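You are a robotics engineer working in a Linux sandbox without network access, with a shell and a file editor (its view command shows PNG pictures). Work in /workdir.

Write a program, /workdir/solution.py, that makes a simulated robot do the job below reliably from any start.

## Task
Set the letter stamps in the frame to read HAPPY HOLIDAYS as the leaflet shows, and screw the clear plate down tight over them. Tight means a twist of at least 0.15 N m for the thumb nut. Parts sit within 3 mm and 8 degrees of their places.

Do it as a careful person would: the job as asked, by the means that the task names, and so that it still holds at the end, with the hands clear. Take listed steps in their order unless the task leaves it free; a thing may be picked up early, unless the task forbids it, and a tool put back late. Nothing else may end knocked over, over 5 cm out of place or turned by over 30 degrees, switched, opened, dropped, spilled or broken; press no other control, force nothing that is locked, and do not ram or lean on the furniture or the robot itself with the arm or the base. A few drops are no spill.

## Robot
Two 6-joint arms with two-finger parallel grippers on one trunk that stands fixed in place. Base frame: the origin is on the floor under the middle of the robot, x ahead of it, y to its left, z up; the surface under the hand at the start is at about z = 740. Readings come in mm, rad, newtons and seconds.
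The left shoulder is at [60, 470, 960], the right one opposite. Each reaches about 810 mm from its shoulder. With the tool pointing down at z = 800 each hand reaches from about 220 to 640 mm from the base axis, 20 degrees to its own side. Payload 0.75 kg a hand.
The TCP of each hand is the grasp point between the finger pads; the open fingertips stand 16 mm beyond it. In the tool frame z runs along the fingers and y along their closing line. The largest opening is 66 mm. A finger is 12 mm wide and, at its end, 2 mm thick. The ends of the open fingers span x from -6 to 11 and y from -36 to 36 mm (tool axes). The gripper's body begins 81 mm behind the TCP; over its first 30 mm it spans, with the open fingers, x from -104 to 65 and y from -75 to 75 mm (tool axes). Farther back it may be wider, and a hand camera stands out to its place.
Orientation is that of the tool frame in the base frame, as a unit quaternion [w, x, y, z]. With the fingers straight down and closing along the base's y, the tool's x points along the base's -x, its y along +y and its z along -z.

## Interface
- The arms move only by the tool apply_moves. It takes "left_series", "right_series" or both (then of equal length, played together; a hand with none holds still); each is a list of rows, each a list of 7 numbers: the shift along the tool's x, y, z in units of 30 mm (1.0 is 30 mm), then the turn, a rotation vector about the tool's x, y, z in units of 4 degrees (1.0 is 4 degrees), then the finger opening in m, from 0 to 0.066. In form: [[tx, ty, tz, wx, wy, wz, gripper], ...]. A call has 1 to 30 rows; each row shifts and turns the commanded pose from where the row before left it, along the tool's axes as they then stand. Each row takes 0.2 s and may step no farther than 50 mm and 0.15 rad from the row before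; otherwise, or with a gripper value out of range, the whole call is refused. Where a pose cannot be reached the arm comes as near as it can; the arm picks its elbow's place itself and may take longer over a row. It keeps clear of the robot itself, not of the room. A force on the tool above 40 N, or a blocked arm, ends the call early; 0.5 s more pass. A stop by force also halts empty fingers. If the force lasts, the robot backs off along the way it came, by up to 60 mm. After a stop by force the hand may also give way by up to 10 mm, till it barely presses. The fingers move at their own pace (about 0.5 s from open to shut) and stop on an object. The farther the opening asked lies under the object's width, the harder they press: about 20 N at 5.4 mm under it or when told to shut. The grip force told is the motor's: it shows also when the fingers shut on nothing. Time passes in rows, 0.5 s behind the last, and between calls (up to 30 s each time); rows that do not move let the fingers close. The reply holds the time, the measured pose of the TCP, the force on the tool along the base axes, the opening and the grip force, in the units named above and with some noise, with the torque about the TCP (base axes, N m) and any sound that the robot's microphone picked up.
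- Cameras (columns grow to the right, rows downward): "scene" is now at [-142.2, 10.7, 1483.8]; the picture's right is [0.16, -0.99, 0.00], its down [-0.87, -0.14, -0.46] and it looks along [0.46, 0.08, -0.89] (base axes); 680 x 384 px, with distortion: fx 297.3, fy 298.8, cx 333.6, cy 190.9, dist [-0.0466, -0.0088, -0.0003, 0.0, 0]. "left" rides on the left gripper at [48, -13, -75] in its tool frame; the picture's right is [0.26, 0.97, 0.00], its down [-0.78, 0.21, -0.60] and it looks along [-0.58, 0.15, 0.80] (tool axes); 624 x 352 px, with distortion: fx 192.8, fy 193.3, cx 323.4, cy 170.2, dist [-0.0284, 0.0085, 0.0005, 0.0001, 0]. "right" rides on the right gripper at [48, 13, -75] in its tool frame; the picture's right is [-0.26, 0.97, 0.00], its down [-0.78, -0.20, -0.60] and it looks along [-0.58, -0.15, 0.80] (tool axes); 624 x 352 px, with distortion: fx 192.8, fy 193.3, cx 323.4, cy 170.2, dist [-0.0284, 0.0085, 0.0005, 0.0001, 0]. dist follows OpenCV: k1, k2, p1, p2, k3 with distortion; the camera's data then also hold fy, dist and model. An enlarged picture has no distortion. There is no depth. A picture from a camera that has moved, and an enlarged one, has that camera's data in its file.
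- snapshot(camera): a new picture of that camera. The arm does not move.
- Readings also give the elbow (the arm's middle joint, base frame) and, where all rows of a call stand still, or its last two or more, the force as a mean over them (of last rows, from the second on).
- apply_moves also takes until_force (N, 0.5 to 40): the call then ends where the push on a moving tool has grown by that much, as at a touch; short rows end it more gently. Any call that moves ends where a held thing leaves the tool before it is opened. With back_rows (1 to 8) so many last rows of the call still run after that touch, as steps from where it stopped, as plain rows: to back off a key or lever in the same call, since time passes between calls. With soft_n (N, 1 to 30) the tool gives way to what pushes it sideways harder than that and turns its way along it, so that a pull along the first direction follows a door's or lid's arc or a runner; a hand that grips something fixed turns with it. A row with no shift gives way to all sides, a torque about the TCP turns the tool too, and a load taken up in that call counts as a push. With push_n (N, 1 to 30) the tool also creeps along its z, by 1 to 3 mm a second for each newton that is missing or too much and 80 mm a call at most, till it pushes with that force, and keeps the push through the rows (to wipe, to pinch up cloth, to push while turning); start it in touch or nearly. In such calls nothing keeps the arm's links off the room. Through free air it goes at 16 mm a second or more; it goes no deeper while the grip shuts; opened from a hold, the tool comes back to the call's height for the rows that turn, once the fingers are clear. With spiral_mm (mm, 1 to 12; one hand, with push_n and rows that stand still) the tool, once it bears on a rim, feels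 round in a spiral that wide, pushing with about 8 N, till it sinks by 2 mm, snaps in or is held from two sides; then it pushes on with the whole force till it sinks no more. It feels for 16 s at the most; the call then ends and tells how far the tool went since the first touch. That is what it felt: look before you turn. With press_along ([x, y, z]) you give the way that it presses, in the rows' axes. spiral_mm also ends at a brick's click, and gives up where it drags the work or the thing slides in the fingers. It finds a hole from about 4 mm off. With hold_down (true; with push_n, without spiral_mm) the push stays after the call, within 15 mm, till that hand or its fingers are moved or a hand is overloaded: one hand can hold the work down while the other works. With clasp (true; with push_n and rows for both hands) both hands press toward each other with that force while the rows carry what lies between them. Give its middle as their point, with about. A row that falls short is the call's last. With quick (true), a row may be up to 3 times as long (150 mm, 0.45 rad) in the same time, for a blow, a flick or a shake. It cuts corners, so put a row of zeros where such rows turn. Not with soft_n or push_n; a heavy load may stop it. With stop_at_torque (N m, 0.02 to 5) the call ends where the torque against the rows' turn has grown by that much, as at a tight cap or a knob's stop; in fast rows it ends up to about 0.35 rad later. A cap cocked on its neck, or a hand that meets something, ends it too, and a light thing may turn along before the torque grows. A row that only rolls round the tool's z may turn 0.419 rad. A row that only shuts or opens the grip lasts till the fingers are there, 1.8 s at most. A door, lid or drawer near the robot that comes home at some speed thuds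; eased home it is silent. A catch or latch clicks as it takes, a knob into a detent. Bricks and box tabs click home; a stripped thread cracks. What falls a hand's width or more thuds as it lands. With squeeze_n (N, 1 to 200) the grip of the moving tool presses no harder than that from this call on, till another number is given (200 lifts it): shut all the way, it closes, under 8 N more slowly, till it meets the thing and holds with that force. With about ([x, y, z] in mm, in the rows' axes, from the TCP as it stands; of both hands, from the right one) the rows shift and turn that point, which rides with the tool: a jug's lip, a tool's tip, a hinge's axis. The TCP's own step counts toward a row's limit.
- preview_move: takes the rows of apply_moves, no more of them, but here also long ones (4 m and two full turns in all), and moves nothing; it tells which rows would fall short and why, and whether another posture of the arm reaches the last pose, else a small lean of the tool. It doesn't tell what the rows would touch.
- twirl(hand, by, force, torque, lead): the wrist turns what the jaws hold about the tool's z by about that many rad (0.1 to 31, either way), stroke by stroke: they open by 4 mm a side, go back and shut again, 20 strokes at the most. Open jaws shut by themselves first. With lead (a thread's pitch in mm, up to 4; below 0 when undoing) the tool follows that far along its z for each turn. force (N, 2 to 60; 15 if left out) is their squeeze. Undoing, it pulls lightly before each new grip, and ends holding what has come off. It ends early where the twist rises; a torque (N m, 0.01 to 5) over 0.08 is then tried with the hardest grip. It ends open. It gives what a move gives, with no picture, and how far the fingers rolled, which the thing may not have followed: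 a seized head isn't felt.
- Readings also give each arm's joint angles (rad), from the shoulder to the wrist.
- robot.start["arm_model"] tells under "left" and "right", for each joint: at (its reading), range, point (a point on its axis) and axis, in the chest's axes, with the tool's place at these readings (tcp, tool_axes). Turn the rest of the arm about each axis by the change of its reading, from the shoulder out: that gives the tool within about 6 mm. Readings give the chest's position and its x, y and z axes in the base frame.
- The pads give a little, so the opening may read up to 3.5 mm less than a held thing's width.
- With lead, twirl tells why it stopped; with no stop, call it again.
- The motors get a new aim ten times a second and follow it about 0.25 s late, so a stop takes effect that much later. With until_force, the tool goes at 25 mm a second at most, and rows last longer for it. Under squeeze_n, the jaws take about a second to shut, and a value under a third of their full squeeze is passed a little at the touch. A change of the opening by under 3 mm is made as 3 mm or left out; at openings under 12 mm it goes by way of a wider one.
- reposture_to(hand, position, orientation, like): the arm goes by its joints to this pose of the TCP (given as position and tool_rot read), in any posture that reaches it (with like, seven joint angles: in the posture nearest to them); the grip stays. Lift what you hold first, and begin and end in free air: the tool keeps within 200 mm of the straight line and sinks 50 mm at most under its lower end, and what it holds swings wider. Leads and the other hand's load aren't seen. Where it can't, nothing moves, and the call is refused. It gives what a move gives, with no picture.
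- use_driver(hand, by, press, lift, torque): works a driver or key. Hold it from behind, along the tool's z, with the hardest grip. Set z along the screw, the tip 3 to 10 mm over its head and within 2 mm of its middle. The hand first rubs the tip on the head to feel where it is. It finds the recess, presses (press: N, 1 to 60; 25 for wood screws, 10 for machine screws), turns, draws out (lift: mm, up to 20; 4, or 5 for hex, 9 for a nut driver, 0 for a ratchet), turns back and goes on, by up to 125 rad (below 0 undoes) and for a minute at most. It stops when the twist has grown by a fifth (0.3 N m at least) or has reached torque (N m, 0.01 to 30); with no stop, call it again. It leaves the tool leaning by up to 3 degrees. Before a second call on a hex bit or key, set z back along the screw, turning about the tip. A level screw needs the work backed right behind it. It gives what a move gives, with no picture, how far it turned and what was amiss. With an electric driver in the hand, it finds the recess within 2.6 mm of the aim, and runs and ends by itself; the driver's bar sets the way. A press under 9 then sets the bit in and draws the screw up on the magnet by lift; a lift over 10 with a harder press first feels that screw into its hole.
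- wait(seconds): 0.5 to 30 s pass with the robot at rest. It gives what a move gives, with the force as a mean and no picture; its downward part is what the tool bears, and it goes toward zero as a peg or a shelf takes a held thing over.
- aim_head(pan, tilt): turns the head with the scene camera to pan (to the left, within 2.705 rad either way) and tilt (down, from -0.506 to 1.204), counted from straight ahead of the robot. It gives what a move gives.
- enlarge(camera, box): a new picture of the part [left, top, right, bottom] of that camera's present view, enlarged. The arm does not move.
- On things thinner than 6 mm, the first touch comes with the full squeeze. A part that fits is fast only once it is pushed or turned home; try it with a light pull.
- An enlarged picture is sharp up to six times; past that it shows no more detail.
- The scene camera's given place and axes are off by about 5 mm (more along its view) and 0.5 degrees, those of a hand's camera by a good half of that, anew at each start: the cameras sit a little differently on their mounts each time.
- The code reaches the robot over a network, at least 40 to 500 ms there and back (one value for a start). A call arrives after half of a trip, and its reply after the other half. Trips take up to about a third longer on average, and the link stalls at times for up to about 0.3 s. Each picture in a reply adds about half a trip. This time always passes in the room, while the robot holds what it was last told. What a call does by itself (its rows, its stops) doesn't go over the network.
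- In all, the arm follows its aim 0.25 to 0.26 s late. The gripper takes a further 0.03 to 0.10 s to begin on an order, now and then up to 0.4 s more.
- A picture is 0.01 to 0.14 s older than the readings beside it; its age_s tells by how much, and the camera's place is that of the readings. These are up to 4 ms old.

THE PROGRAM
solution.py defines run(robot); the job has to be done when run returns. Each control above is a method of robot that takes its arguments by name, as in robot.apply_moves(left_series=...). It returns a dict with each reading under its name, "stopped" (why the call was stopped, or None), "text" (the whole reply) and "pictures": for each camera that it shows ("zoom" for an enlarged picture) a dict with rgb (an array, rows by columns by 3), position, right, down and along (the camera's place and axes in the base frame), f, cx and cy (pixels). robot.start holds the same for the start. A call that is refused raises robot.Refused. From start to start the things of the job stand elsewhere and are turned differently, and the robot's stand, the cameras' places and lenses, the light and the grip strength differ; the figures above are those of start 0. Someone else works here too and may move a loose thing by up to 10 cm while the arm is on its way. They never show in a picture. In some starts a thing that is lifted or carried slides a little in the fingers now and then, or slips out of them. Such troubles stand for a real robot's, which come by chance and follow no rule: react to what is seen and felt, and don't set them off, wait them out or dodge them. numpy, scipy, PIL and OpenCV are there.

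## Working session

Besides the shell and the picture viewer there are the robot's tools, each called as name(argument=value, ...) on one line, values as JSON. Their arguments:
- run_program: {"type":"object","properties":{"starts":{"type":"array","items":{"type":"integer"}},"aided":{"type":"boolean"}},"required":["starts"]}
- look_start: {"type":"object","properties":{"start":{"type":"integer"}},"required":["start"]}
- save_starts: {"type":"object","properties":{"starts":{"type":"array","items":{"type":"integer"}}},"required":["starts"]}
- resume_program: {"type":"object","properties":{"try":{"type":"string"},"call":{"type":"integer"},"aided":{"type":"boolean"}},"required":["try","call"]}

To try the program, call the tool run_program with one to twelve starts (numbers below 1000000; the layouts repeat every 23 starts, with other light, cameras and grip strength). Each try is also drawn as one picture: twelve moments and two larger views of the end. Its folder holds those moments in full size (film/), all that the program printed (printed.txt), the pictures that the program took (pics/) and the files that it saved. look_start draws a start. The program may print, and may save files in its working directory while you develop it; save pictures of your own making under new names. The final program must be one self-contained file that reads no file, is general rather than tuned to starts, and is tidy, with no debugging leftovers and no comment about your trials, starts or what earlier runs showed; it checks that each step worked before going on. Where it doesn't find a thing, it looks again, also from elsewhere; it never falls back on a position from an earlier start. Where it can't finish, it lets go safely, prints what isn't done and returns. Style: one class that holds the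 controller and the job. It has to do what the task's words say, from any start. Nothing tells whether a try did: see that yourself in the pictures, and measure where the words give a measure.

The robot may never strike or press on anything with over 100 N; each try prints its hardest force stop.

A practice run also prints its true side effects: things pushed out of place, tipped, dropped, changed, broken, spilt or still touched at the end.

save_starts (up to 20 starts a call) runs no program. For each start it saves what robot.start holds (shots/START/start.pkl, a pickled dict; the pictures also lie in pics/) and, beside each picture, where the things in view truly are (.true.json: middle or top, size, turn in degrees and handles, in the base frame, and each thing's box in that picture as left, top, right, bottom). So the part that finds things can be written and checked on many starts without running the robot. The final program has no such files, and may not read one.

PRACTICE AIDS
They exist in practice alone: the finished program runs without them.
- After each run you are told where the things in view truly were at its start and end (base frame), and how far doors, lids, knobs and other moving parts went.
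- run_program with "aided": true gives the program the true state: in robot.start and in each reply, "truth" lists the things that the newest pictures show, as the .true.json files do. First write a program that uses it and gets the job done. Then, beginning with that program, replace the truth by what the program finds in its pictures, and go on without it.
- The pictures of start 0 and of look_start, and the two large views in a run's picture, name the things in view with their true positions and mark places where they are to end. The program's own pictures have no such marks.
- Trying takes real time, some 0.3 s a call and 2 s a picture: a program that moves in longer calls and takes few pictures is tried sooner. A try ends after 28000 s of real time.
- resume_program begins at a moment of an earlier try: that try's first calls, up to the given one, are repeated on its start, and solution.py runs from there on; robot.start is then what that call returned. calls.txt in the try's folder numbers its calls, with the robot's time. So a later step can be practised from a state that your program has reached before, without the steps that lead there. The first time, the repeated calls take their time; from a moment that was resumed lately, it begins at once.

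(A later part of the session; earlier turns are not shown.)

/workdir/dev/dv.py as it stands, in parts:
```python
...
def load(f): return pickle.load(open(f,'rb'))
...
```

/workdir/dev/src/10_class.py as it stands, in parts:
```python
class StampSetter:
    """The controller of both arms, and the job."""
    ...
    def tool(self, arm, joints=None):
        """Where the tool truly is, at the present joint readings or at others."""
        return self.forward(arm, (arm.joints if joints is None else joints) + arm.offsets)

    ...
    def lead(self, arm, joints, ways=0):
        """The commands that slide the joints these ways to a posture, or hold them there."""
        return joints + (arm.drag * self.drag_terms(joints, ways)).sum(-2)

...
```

View /workdir/view/a.png

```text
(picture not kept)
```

```bash
cd /workdir; n=$(grep -n "===== screw_on" runs/025_start11/log.txt | head -1 | cut -d: -f1); tail -n +$n runs/025_start11/log.txt | grep -v "settle\|  gap" | cut -c1-190 | head -150
```

```text
[460 875s] ===== screw_on (-100.0, 0, 32)
[460 875s]  plan thumb nut right lean -30 depth 3.5 w25  [0.52, -0.29, 0.68, -0.15, 0.67, -2.84] 0.1s
[460 875s]  plan thumb nut NONE 2.6s
[460 875s]  plan thumb nut right lean -30 depth 3.5 w25  [0.52, -0.29, 0.68, -0.15, 0.67, -2.84] 0.1s
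[463 891s]   m155 thumb nut 0.48 [659.7, -158.6, 747.4] y1.6 t0.4 d [0.2, 0.2, -1.8] 1.4 TRUE [618.0, -286.0, 749.0] 88.0
[463 891s]   m156 thumb nut 0.48 [659.7, -158.6, 747.4] y1.4 t0.5 d [0.2, 0.2, -1.8] 20.2 TRUE [618.0, -286.0, 749.0] 88.0
[463 891s]   m157 thumb nut 0.48 [659.7, -158.6, 747.4] y1.4 t0.5 d [0.2, 0.2, -1.8] 99.9 TRUE [618.0, -286.0, 749.0] 88.0
[463 891s]  plan thumb nut right lean -30 depth 3.5 w25  [0.52, -0.28, 0.66, -0.16, 0.69, -2.81] 0.1s
[470 902s]   m158 thumb nut 0.43 [658.9, -158.1, 782.6] y1.3 t2.2 d [0.4, 0.1, 3.5] 1.9 TRUE [618.0, -286.0, 749.0] 88.0
[470 902s]   m159 thumb nut 0.48 [659.0, -158.1, 782.7] y1.1 t2.0 d [0.5, 0.0, 3.7] 2.4 TRUE [618.0, -286.0, 749.0] 88.0
[470 902s]   m160 thumb nut 0.43 [658.9, -158.1, 782.6] y1.3 t2.2 d [0.4, 0.1, 3.5] 39.3 TRUE [618.0, -286.0, 749.0] 88.0
[470 902s]   grip True [2.4, 0.1, 9.2] moved [2.1, 0.0, -2.9] [1.4, -0.2, 1.3]
[470 902s]  plan thumb nut right lean -30 True [326.4, 154.1, 789.5] y67.6 t0.0 [1.13, -0.34, 0.66, 0.21, 0.75, 2.7] 0.1s
[473 915s]   m161 thumb nut 0.22 [325.6, 154.5, 813.7] y67.1 t2.7 d [-0.2, 0.2, -0.1] 3.0 TRUE [618.0, -286.0, 749.0] 88.0
[473 915s]   m162 thumb nut 0.41 [325.0, 155.0, 811.1] y67.4 t11.2 d [-0.8, 0.7, -2.7] 11.4 TRUE [618.0, -286.0, 749.0] 88.0
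[473 915s]   m163 thumb nut 0.55 [325.5, 154.6, 812.7] y66.2 t14.5 d [-0.3, 0.3, -1.1] 51.2 TRUE [618.0, -286.0, 749.0] 88.0
[473 915s]   grip True [2.0, -0.3, 10.3] moved [-0.3, -0.3, 1.1] [6.1, 12.6, 4.6]
[473 915s]   m164 frame 0.94 [340.2, 55.0, 757.4] y-82.3 t0.0 d [0.5, -0.0, -0.1] 0.1 TRUE [333.0, 59.0, 764.0] -82.0
[480 925s]   m165 thumb nut 0.33 [326.4, 153.6, 819.2] y67.2 t6.1 d [-0.2, 0.4, 1.4] 6.8 TRUE [618.0, -286.0, 749.0] 88.0
[480 925s]   m166 thumb nut 0.38 [326.3, 153.2, 818.9] y67.3 t12.6 d [-0.3, 0.0, 1.1] 13.5 TRUE [618.0, -286.0, 749.0] 88.0
[480 925s]   m167 thumb nut 0.46 [326.8, 153.1, 818.4] y67.2 t15.9 d [0.2, -0.1, 0.5] 33.1 TRUE [618.0, -286.0, 749.0] 88.0
[480 925s]   grip True [2.1, 0.0, 9.8] moved [0.1, 0.3, -0.5] [-8.7, -12.8, -5.5]
[480 925s]   m168 frame 0.84 [340.3, 54.7, 757.4] y-82.3 t0.1 d [2.8, 0.1, -0.1] 1.5 TRUE [333.0, 59.0, 764.0] -82.0
[480 925s] !!! TROUBLE it has turned in the fingers
[481 927s]  plan thumb nut right lean -30 True [327.0, 153.9, 789.1] y67.7 t0.1 [1.12, -0.32, 0.63, 0.27, 0.79, 2.66] 0.1s
[483 931s]   m169 thumb nut 0.17 [325.8, 153.1, 814.3] y68.4 t4.7 d [-0.1, -0.0, 0.7] 4.6 TRUE [618.0, -286.0, 749.0] 88.0
[483 931s]   m170 thumb nut 0.23 [325.8, 153.0, 814.3] y68.7 t5.8 d [-0.2, -0.1, 0.7] 5.6 TRUE [618.0, -286.0, 749.0] 88.0
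[483 931s]   m171 thumb nut 0.53 [325.6, 153.3, 813.2] y66.4 t15.7 d [-0.3, 0.2, -0.4] 51.2 TRUE [618.0, -286.0, 749.0] 88.0
[483 931s]   grip True [2.1, -0.3, 10.3] moved [-0.0, -0.3, 0.5] [8.5, 12.7, 5.3]
[483 931s]   m172 frame 0.93 [340.0, 55.3, 757.0] y-82.5 t0.0 d [-0.4, 0.6, -0.5] 0.1 TRUE [333.0, 59.0, 764.0] -82.0
[483 931s] !!! TROUBLE it has turned in the fingers
[484 934s]  plan thumb nut NONE 2.6s
[486 942s]   m173 thumb nut 0.76 [302.2, -279.9, 788.5] y82.7 t4.6 d [0.3, -0.1, 1.0] 11.1 TRUE [618.0, -286.0, 749.0] 88.0
[486 942s]   grip True [2.5, -0.0, 9.3] moved [0.4, 0.2, -1.0] [-5.1, -9.3, -3.3]
[488 946s]   sink miss [0.8, 0.2, 2.6] F [-5.0, -0.8, 7.6]
[490 951s]  plan thumb nut right lean -21 depth 3.5 w25  [0.78, -0.87, 1.82, -0.18, 0.96, -0.84] 0.1s
[493 959s]   m174 thumb nut 0.62 [298.5, -278.1, 750.6] y81.5 t12.4 d [-2.4, 1.7, -0.5] 3.8 TRUE [618.0, -286.0, 749.0] 88.0
[493 959s]  plan thumb nut right lean -21 depth 3.5 w25  [0.82, -0.88, 1.85, -0.23, 0.93, -0.73] 0.1s
[500 970s]   m175 thumb nut 0.80 [296.6, -279.4, 782.0] y82.9 t4.2 d [-0.3, -0.8, -0.5] 8.4 TRUE [618.0, -286.0, 749.0] 88.0
[500 970s]   grip True [0.8, 0.1, 14.9] moved [0.5, 0.4, 0.7] [4.2, 7.0, 1.5]
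[500 970s]  plan thumb nut right lean -23 True [326.8, 154.4, 789.0] y-112.5 t0.0 [1.16, -0.24, 0.4, 0.05, 1.0, 2.84] 0.1s
[503 980s]   m176 thumb nut 0.56 [326.2, 153.7, 814.2] y-111.9 t1.9 d [-0.1, 0.1, -0.4] 2.0 TRUE [618.0, -286.0, 749.0] 88.0
[503 980s]   grip True [0.7, -0.0, 15.4] moved [-0.1, -0.1, 0.4] [1.8, 0.8, 0.4]
[503 980s]   m177 frame 0.98 [340.1, 54.8, 757.1] y-82.4 t0.0 d [0.1, -0.5, -0.4] 0.1 TRUE [333.0, 59.0, 764.0] -82.0
[507 986s]   m178 thumb nut 0.53 [327.3, 155.1, 798.9] y-112.8 t0.8 d [0.1, 0.1, 0.3] 1.8 TRUE [618.0, -286.0, 749.0] 88.0
[507 986s]   m179 thumb nut 0.60 [327.3, 155.0, 798.7] y-112.8 t1.0 d [0.0, 0.0, 0.1] 0.8 TRUE [618.0, -286.0, 749.0] 88.0
[507 986s]   m180 thumb nut 0.60 [327.3, 154.4, 798.2] y-114.3 t14.8 d [0.1, -0.6, -0.4] 51.1 TRUE [618.0, -286.0, 749.0] 88.0
[507 986s]   grip True [0.9, 0.0, 15.1] moved [0.2, 0.1, -0.2] [-0.8, 1.6, 0.1]
[507 986s]   m181 frame 0.99 [339.8, 55.0, 757.3] y-82.4 t0.0 d [2.3, 0.6, -0.2] 1.5 TRUE [333.0, 59.0, 764.0] -82.0
[512 994s]   sink miss [0.6, 2.7, 4.0] F [5.2, 11.7, -0.5]
[515 998s]   m182 frame 0.98 [340.2, 55.2, 757.0] y-82.5 t0.0 d [0.4, 0.1, -0.5] 0.1 TRUE [333.0, 59.0, 764.0] -82.0
[515 998s]   m183 thumb nut 0.32 [327.1, 154.4, 792.5] y-113.3 t0.8 d [-0.0, -2.6, -0.8] 0.9 TRUE [618.0, -286.0, 749.0] 88.0
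[515 998s]   m184 thumb nut 0.42 [327.2, 154.0, 792.7] y-113.9 t10.4 d [0.1, -3.0, -0.5] 25.3 TRUE [618.0, -286.0, 749.0] 88.0
[515 998s]   m185 thumb nut 0.42 [327.2, 154.0, 792.7] y-113.9 t10.4 d [0.1, -3.0, -0.5] 96.1 TRUE [618.0, -286.0, 749.0] 88.0
[515 998s]  SEAT thumb nut False [-99.7, 0.0, 35.8] y-31.4 t10.4
[515 998s] !!! TROUBLE it does not sit right
[516 1001s]  plan thumb nut left lean 1 depth 3.5 w25  [-0.86, -0.91, 1.63, 0.02, 0.9, 0.25] 0.3s
[521 1022s]   m186 frame 0.18 [347.2, 47.4, 758.7] y-82.4 t0.0 d [7.0, -7.8, 1.2] 0.1 TRUE [366.0, 49.0, 764.0] -93.0
[521 1022s]   m187 frame 0.06 [341.9, 53.2, 757.6] y-83.5 t0.0 d [1.7, -2.0, 0.1] 1.0 TRUE [366.0, 49.0, 764.0] -93.0
[521 1022s]   m188 frame 0.17 [358.0, 43.2, 759.7] y-80.9 t0.0 d [17.8, -12.0, 2.2] 1.5 TRUE [366.0, 49.0, 764.0] -93.0
[521 1022s] !!! TROUBLE the frame is not where it was
[532 1034s] SURVEY frame [371.6, 44.5, 758.2] y-93.2 t0.1; clear plate [371.6, 44.4, 790.2] y86.8 t0.1; stamp H [393.9, 85.3, 765.2] y-93.2 t0.1; stamp A [392.7, 64.3, 765.2] y-93.2 t0.1; st
[532 1034s]   overview m189
[532 1034s]  plan thumb nut NONE 2.9s
[535 1050s]   m190 frame 0.60 [374.2, 44.3, 754.4] y-93.1 t0.0 d [2.6, -0.2, -3.1] 0.1 TRUE [366.0, 49.0, 764.0] -93.0
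[535 1050s]   m191 thumb nut 0.17 [400.2, 146.7, 769.5] y12.0 t3.6 d [4.2, -3.2, 2.1] 10.0 TRUE [618.0, -286.0, 749.0] 88.0
[535 1050s]   m192 thumb nut 0.25 [384.2, 144.0, 769.1] y-4.7 t13.8 d [-11.9, -6.0, 1.7] 27.1 TRUE [618.0, -286.0, 749.0] 88.0
[535 1050s]   m193 thumb nut 0.23 [385.7, 147.7, 768.5] y5.0 t42.8 d [-10.4, -2.3, 1.1] 77.6 TRUE [618.0, -286.0, 749.0] 88.0
[535 1050s] !!! TROUBLE it is not where it was
[545 1059s] SURVEY thumb nut [398.8, 150.7, 763.7] y3.7 t0.0
[545 1059s]   overview m194
[545 1059s]  plan thumb nut NONE 2.9s
[548 1075s]   m195 frame 0.59 [372.2, 44.7, 760.2] y-93.1 t0.1 d [-2.0, 0.4, 2.7] 0.1 TRUE [366.0, 49.0, 764.0] -93.0
[548 1075s]   m196 thumb nut 0.12 [402.6, 146.3, 762.5] y12.7 t1.5 d [3.9, -4.5, -1.2] 9.1 TRUE [618.0, -286.0, 749.0] 88.0
[548 1075s]   m197 thumb nut 0.11 [386.5, 146.5, 765.6] y11.0 t23.5 d [-12.2, -4.2, 2.0] 41.9 TRUE [618.0, -286.0, 749.0] 88.0
[548 1075s]   m198 thumb nut 0.21 [386.5, 146.0, 759.0] y15.0 t41.9 d [-12.3, -4.8, -4.6] 79.3 TRUE [618.0, -286.0, 749.0] 88.0
[548 1075s] !!! TROUBLE it is not where it was
[558 1085s] SURVEY thumb nut None
[558 1085s]   overview m199
[558 1085s]  SEEK thumb nut [398.8, 150.7, 763.7] y3.7 t0.0
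[562 1097s]   m200 thumb nut 0.46 [379.6, 143.1, 789.4] y-4.0 t1.7 d [3.5, 1.1, 9.3] 4.4 TRUE [618.0, -286.0, 749.0] 88.0
[562 1097s]   m201 thumb nut 0.62 [378.4, 143.6, 793.9] y-3.5 t14.4 d [2.2, 1.5, 13.7] 7.0 TRUE [618.0, -286.0, 749.0] 88.0
[562 1097s]  SOUGHT [378.4, 143.6, 793.9] y-3.5 t14.4
[562 1097s]  plan thumb nut left lean 6 depth 3.5 w25  [-0.76, -0.84, 1.49, -0.07, 0.91, 0.09] 0.2s
[564 1100s]   m202 frame 0.88 [372.8, 44.8, 757.2] y-93.1 t0.0 d [0.6, 0.1, -0.3] 0.0 TRUE [366.0, 49.0, 764.0] -93.0
[564 1100s]   m203 thumb nut 0.51 [377.3, 145.3, 793.4] y-4.4 t9.4 d [-1.1, 1.7, -0.4] 5.6 TRUE [618.0, -286.0, 749.0] 88.0
[564 1100s]   m204 thumb nut 0.80 [377.6, 144.9, 792.8] y-3.9 t0.5 d [-0.7, 1.4, -1.1] 34.2 TRUE [618.0, -286.0, 749.0] 88.0
[564 1100s]  SEAT thumb nut True [-100.2, -0.5, 35.5] y89.2 t0.5
[566 1107s]   m205 thumb nut 0.91 [378.3, 144.1, 793.4] y-4.1 t0.9 d [0.7, -0.8, 0.7] 1.1 TRUE [618.0, -286.0, 749.0] 88.0
[569 1113s]  NUT left 8.0 [378.3, 144.1, 793.4] y-4.1 t0.9 ['TRUE', [618.0, -286.0, 749.0], 88.0] ['TRUE', [366.0, 49.0, 764.0], -93.0]
[571 1120s]   roll 5.24 q 2.579 T -0.05 24.1 [378.7, 144.1, 804.6] False
[574 1124s]   m206 thumb nut 0.84 [378.8, 144.0, 792.3] y-3.1 t0.8 d [0.5, -0.1, -1.2] 1.0 TRUE [618.0, -286.0, 749.0] 88.0
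[576 1128s]  NUT left 6.9 [378.8, 144.0, 792.3] y-3.1 t0.8 ['TRUE', [618.0, -286.0, 749.0], 88.0] ['TRUE', [367.0, 49.0, 764.0], -93.0]
[578 1136s]   roll 5.24 q 2.559 T -0.05 24.1 [379.5, 143.9, 803.3] False
[581 1140s]   m207 thumb nut 0.83 [378.9, 144.1, 791.3] y-32.3 t0.8 d [0.1, 0.0, -0.9] 29.2 TRUE [618.0, -286.0, 749.0] 88.0
[584 1145s]  NUT left 5.9 [378.9, 144.1, 791.3] y-32.3 t0.8 ['TRUE', [618.0, -286.0, 749.0], 88.0] ['TRUE', [367.0, 49.0, 764.0], -93.0]
[585 1150s]   roll 5.24 q 2.540 T 0.00 24.1 [378.5, 144.1, 803.4] False
[588 1154s]   m208 thumb nut 0.83 [378.6, 144.3, 790.5] y-61.5 t0.8 d [-0.3, 0.2, -0.9] 29.2 TRUE [618.0, -286.0, 749.0] 88.0
[591 1159s]  NUT left 5.1 [378.6, 144.3, 790.5] y-61.5 t0.8 ['TRUE', [618.0, -286.0, 749.0], 88.0] ['TRUE', [366.0, 49.0, 764.0], -93.0]
[592 1164s]   roll 5.24 q 2.524 T -0.00 24.1 [377.3, 144.4, 801.8] False
[595 1168s]   m209 thumb nut 0.81 [377.3, 144.2, 789.6] y-60.9 t0.7 d [-1.3, -0.1, -0.8] 0.6 TRUE [618.0, -286.0, 749.0] 88.0
[599 1174s]  NUT left 4.2 [377.3, 144.2, 789.6] y-60.9 t0.7 ['TRUE', [618.0, -286.0, 749.0], 88.0] ['TRUE', [366.0, 49.0, 764.0], -92.0]
[600 1179s]   roll 5.24 q 2.523 T -0.00 24.1 [376.7, 144.4, 800.6] False
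[603 1184s]   m210 thumb nut 0.84 [376.7, 144.5, 788.8] y-90.4 t0.9 d [-0.6, 0.3, -0.8] 29.5 TRUE [618.0, -286.0, 749.0] 88.0
[606 1188s]  NUT left 3.4 [376.7, 144.5, 788.8] y-90.4 t0.9 ['TRUE', [618.0, -286.0, 749.0], 88.0] ['TRUE', [365.0, 49.0, 764.0], -92.0]
[607 1194s]   roll 5.24 q 2.507 T 0.02 24.1 [376.0, 144.4, 800.1] False
[610 1198s]   m211 thumb nut 0.83 [375.9, 144.5, 788.0] y-89.7 t0.9 d [-0.8, -0.0, -0.8] 0.7 TRUE [618.0, -286.0, 749.0] 88.0
[612 1202s]  NUT left 2.6 [375.9, 144.5, 788.0] y-89.7 t0.9 ['TRUE', [618.0, -286.0, 749.0], 88.0] ['TRUE', [365.0, 49.0, 764.0], -92.0]
[613 1208s]   roll 5.24 q 2.502 T -0.00 24.1 [376.5, 144.6, 800.1] False
[616 1212s]   m212 thumb nut 0.83 [375.7, 144.6, 787.2] y-88.8 t0.9 d [-0.2, 0.1, -0.8] 1.0 TRUE [618.0, -286.0, 749.0] 88.0
[618 1216s]  NUT left 1.8 [375.7, 144.6, 787.2] y-88.8 t0.9 ['TRUE', [618.0, -286.0, 749.0], 88.0] ['TRUE', [365.0, 49.0, 764.0], -92.0]
[619 1216s] STOPPED apply_moves stopped in row 18 (left hand): the torque grew by the amount asked; the commanded pose is 
[619 1223s]   roll 5.24 q -1.579 T -0.25 24.1 [375.1, 144.4, 800.3] True
[622 1225s]   m213 thumb nut 0.81 [375.1, 144.7, 787.1] y-95.5 t0.8 d [-0.6, 0.1, -0.1] 6.8 TRUE [618.0, -286.0, 749.0] 88.0
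[628 1234s]  NUT left 1.7 [375.1, 144.7, 787.1] y-95.5 t0.8 ['TRUE', [618.0, -286.0, 749.0], 88.0] ['TRUE', [364.0, 50.0, 764.0], -92.0]
[629 1234s]   roll 0.01 q -1.559 T 0.15 24.1 [376.9, 147.8, 800.7] False
[630 1236s]   roll 0.01 q -1.557 T 0.17 24.1 [376.9, 147.8, 800.8] False
[631 1236s]   roll 0.01 q -1.533 T 0.13 24.1 [376.7, 147.8, 800.8] False
[632 1238s]   roll 0.01 q -1.534 T 0.20 24.1 [376.7, 147.9, 800.7] False
[633 1238s]   roll 0.01 q -1.511 T 0.15 24.1 [376.7, 147.8, 800.7] False
[634 1240s]   roll 0.01 q -1.506 T 0.25 24.1 [376.8, 147.8, 800.7] False
[636 1242s]  TIGHT 0.25
[638 1244s]   m214 frame 0.94 [371.0, 46.4, 757.4] y-92.0 t0.0 d [-1.8, 1.6, -0.1] 1.1 TRUE [364.0, 50.0, 764.0] -91.0
[638 1244s]   m215 thumb nut 0.84 [373.9, 145.8, 787.6] y21.9 t0.8 d [-0.5, -0.5, -1.9] 23.9 TRUE [618.0, -286.0, 749.0] 88.0
[638 1244s]  SEAT thumb nut True [-99.5, -0.4, 30.1] y113.9 t0.7
[638 1244s] ===== screw_on (100.0, 0, 32)
[638 1244s]  plan thumb nut NONE 2.7s
[638 1244s]  plan thumb nut NONE 2.3s
[643 1266s]   m216 thumb nut 0.18 [486.5, -190.1, 762.9] y157.3 t85.5 d [3.6, -2.5, 2.6] 5.6 TRUE [618.0, -286.0, 749.0] 88.0
[643 1266s]   m217 thumb nut 0.33 [483.7, -191.3, 775.1] y159.3 t82.6 d [0.8, -3.7, 14.7] 21.2 TRUE [618.0, -286.0, 749.0] 88.0
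[643 1266s]   m218 thumb nut 0.33 [483.7, -191.3, 775.1] y159.3 t82.6 d [0.8, -3.7, 14.7] 107.1 TRUE [618.0, -286.0, 749.0] 88.0
[643 1266s] !!! TROUBLE it is not where it was
[653 1275s] SURVEY thumb nut [486.2, -167.3, 760.4] y-11.3 t90.0
[653 1275s]   overview m219
[653 1275s]  plan thumb nut NONE 2.7s
[653 1275s]  plan thumb nut NONE 2.4s
[656 1294s]   m220 thumb nut 0.15 [487.8, -182.2, 761.4] y-4.1 t91.1 d [1.6, -14.9, 1.0] 3.1 TRUE [618.0, -286.0, 749.0] 88.0
[656 1294s]   m221 thumb nut 0.13 [487.4, -178.9, 765.2] y20.6 t107.7 d [1.3, -11.6, 4.8] 37.0 TRUE [618.0, -286.0, 749.0] 88.0
[656 1294s]   m222 thumb nut 0.09 [473.1, -175.2, 763.7] y-35.1 t65.7 d [-13.1, -7.9, 3.3] 162.7 TRUE [618.0, -286.0, 749.0] 88.0
[656 1294s] !!! TROUBLE it is not where it was
[666 1303s] SURVEY thumb nut None
[666 1303s]   overview m223
[666 1303s]  SEEK thumb nut [486.2, -167.3, 760.4] y-11.3 t90.0
[670 1315s]   m224 thumb nut 0.37 [621.3, -293.1, 750.5] y-4.4 t5.6 d [7.7, -4.4, -9.5] 7.1 TRUE [618.0, -286.0, 749.0] 88.0
[670 1315s]   m225 thumb nut 0.76 [619.7, -292.3, 752.1] y-3.0 t13.7 d [6.1, -3.5, -7.9] 29.9 TRUE [618.0, -286.0, 749.0] 88.0
[670 1315s]  SOUGHT [619.7, -292.3, 752.1] y-3.0 t13.7
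[670 1315s]  plan thumb nut right lean -7 depth 3.5 w25  [0.35, -0.34, 0.67, -0.1, 1.18, -2.45] 0.1s
[670 1315s]  plan thumb nut right lean -7 depth 3.5 w25  [0.35, -0.34, 0.67, -0.1, 1.18, -2.45] 0.1s
[672 1322s]   m226 thumb nut 0.90 [621.7, -293.7, 752.8] y-2.5 t13.3 d [2.0, -1.5, 0.7] 1.0 TRUE [618.0, -286.0, 749.0] 88.0
[672 1322s]  plan thumb nut right lean -7 depth 3.5 w25  [0.35, -0.34, 0.68, -0.09, 1.16, -2.46] 0.1s
```

```bash
cd /workdir; cat runs/025_start11/printed.txt | cut -c1-600; sed -n 514,523p runs/025_start11/calls.txt | cut -c1-200; python3 - <<'E'
import sys; sys.path.insert(0,'dev')
from dv import *
tr,dr=load('runs/025_start11/trace.pkl')
st=load('shots/11/start.pkl')
class R: start=st
S=StampSetter(R)
d=load('runs/025_start11/state460.pkl')
for a,v in zip(S.arms,d['arms']): a.offsets=v['offsets'];a.drag=v['drag']
for x in dr:
    if 514<=x['call']<=521:
        a=S.arms[x['arm']=='right'];print(x['call'],x['arm'],len(x['c']),x['t0'],x['t'])
        q=x['c']-(S.lead(a,x['c'])-x['c'])
        for T in S.tool(a,q)[::max(1,len(q)//14)]: print('   ',T[:3,3].round(),T[:3,2].round(2))
for c,k,kw,r in tr:
    if 514<=c<=521: print(c,k,r['time_s'],r['right_position'],r['right_wrist_force'],r['left_position'],r['left_wrist_force'])
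E
```

```text
Stopped, as the fingers have missed it. Not done: thumb nut.
514 998.0 s apply_moves
515 998.3 s enlarge
516 1001.1 s apply_moves
517 1008.2 s apply_moves
518 1012.6 s apply_moves
519 1019.4 s apply_moves
520 1021.6 s apply_moves
521 1021.9 s enlarge
522 1024.6 s apply_moves
523 1031.4 s apply_moves
514 right 7 995.7 998.0
    [326. 155. 835.] [ 0.15  0.37 -0.92]
    [326. 155. 841.] [ 0.14  0.37 -0.92]
    [321. 143. 805.] [ 0.12  0.3  -0.95]
    [318. 137. 799.] [ 0.1   0.27 -0.96]
    [314. 128. 795.] [ 0.08  0.22 -0.97]
    [314. 128. 795.] [ 0.08  0.22 -0.97]
    [316. 132. 810.] [ 0.09  0.25 -0.96]
516 right 7 998.0 1001.1
    [309. 115. 817.] [ 0.06  0.16 -0.99]
    [307. 111. 805.] [ 0.05  0.14 -0.99]
    [306. 109. 805.] [ 0.04  0.13 -0.99]
    [305. 107. 804.] [ 0.04  0.12 -0.99]
    [304. 104. 804.] [ 0.03  0.11 -0.99]
    [304. 104. 804.] [ 0.03  0.11 -0.99]
    [304. 105. 804.] [ 0.03  0.11 -0.99]
518 right 46 1001.1 1012.6
    [299.  94. 814.] [ 0.01  0.06 -1.  ]
    [364.  57. 841.] [ 0.02  0.05 -1.  ]
    [453.  -4. 898.] [ 0.07  0.1  -0.99]
    [516. -92. 928.] [ 0.08  0.08 -0.99]
    [ 557. -188.  956.] [ 0.08  0.06 -0.99]
    [ 576. -289.  982.] [ 0.08  0.04 -1.  ]
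    [ 572. -387. 1005.] [ 0.08  0.02 -1.  ]
    [ 548. -478. 1025.] [ 0.07  0.   -1.  ]
    [ 507. -558. 1041.] [ 0.06 -0.01 -1.  ]
    [ 452. -622. 1053.] [ 0.05 -0.01 -1.  ]
    [ 387. -670. 1062.] [ 0.04 -0.02 -1.  ]
    [ 319. -700. 1066.] [ 0.02 -0.02 -1.  ]
    [ 250. -712. 1066.] [ 0.01 -0.02 -1.  ]
    [ 187. -708. 1062.] [ 0.01 -0.01 -1.  ]
    [ 150. -700. 1037.] [-0.01  0.02 -1.  ]
    [ 150. -700. 1030.] [ 0.  0. -1.]
520 left 37 1012.6 1021.6
    [ 164.  697. 1023.] [-0. -0. -1.]
    [ 196.  694. 1016.] [-0. -0. -1.]
    [ 229.  686. 1008.] [-0. -0. -1.]
    [ 262.  672. 1000.] [-0. -0. -1.]
    [294. 654. 992.] [-0. -0. -1.]
    [323. 631. 983.] [-0. -0. -1.]
    [351. 603. 973.] [-0. -0. -1.]
    [375. 571. 963.] [-0. -0. -1.]
    [395. 535. 952.] [-0.   -0.01 -1.  ]
    [410. 496. 941.] [-0.   -0.01 -1.  ]
    [420. 454. 929.] [-0.   -0.01 -1.  ]
    [425. 410. 917.] [-0.   -0.01 -1.  ]
    [424. 365. 905.] [-0.   -0.01 -1.  ]
    [416. 320. 891.] [-0.01 -0.01 -1.  ]
    [403. 275. 878.] [-0.01 -0.01 -1.  ]
    [384. 231. 864.] [-0.01 -0.01 -1.  ]
    [358. 190. 850.] [-0.01 -0.01 -1.  ]
    [327. 152. 835.] [-0.01 -0.   -1.  ]
    [327. 154. 841.] [-0.   -0.01 -1.  ]
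514 apply_moves 998.0 [311.3, 138.3, 823.3] [-2.9, -6.4, 1.7] [135.5, 687.4, 1025.8] [-0.1, -0.5, 0.9]
516 apply_moves 1001.1 [298.7, 108.9, 806.5] [-4.1, -7.6, -1.2] [135.5, 687.4, 1025.8] [-0.5, -0.4, -0.3]
517 apply_moves 1008.2 [457.1, -614.6, 1046.1] [9.4, -2.8, 1.9] [135.5, 687.4, 1025.8] [-0.3, 0.5, 0.1]
518 apply_moves 1012.6 [154.0, -695.5, 1028.1] [0.5, -0.7, 0.4] [135.5, 687.4, 1025.8] [0.7, 0.7, 0.3]
519 apply_moves 1019.4 [153.8, -695.7, 1028.6] [0.6, 0.0, -1.0] [384.2, 267.8, 872.6] [-6.0, 3.9, 1.6]
520 apply_moves 1021.6 [154.0, -695.7, 1028.9] [0.8, -1.9, -1.5] [323.9, 166.3, 838.7] [-1.1, 1.2, -1.5]
```

```bash
cd /workdir/dev; cat ovs.py; python3 ovs.py 025_start11 3 155 158 161 163 169 171 183 184 205
```

```text
from dv import *
run=sys.argv[1];ims=[]
for n in sys.argv[3:]:
    im=cv2.imread(f'/workdir/runs/{run}/ov/{n}.jpg');k=624/im.shape[1];im=cv2.resize(im,None,fx=k,fy=k,interpolation=cv2.INTER_AREA);cv2.putText(im,n,(4,16),0,.55,(0,255,255),2);ims.append(im)
grid(ims,int(sys.argv[2]))
```

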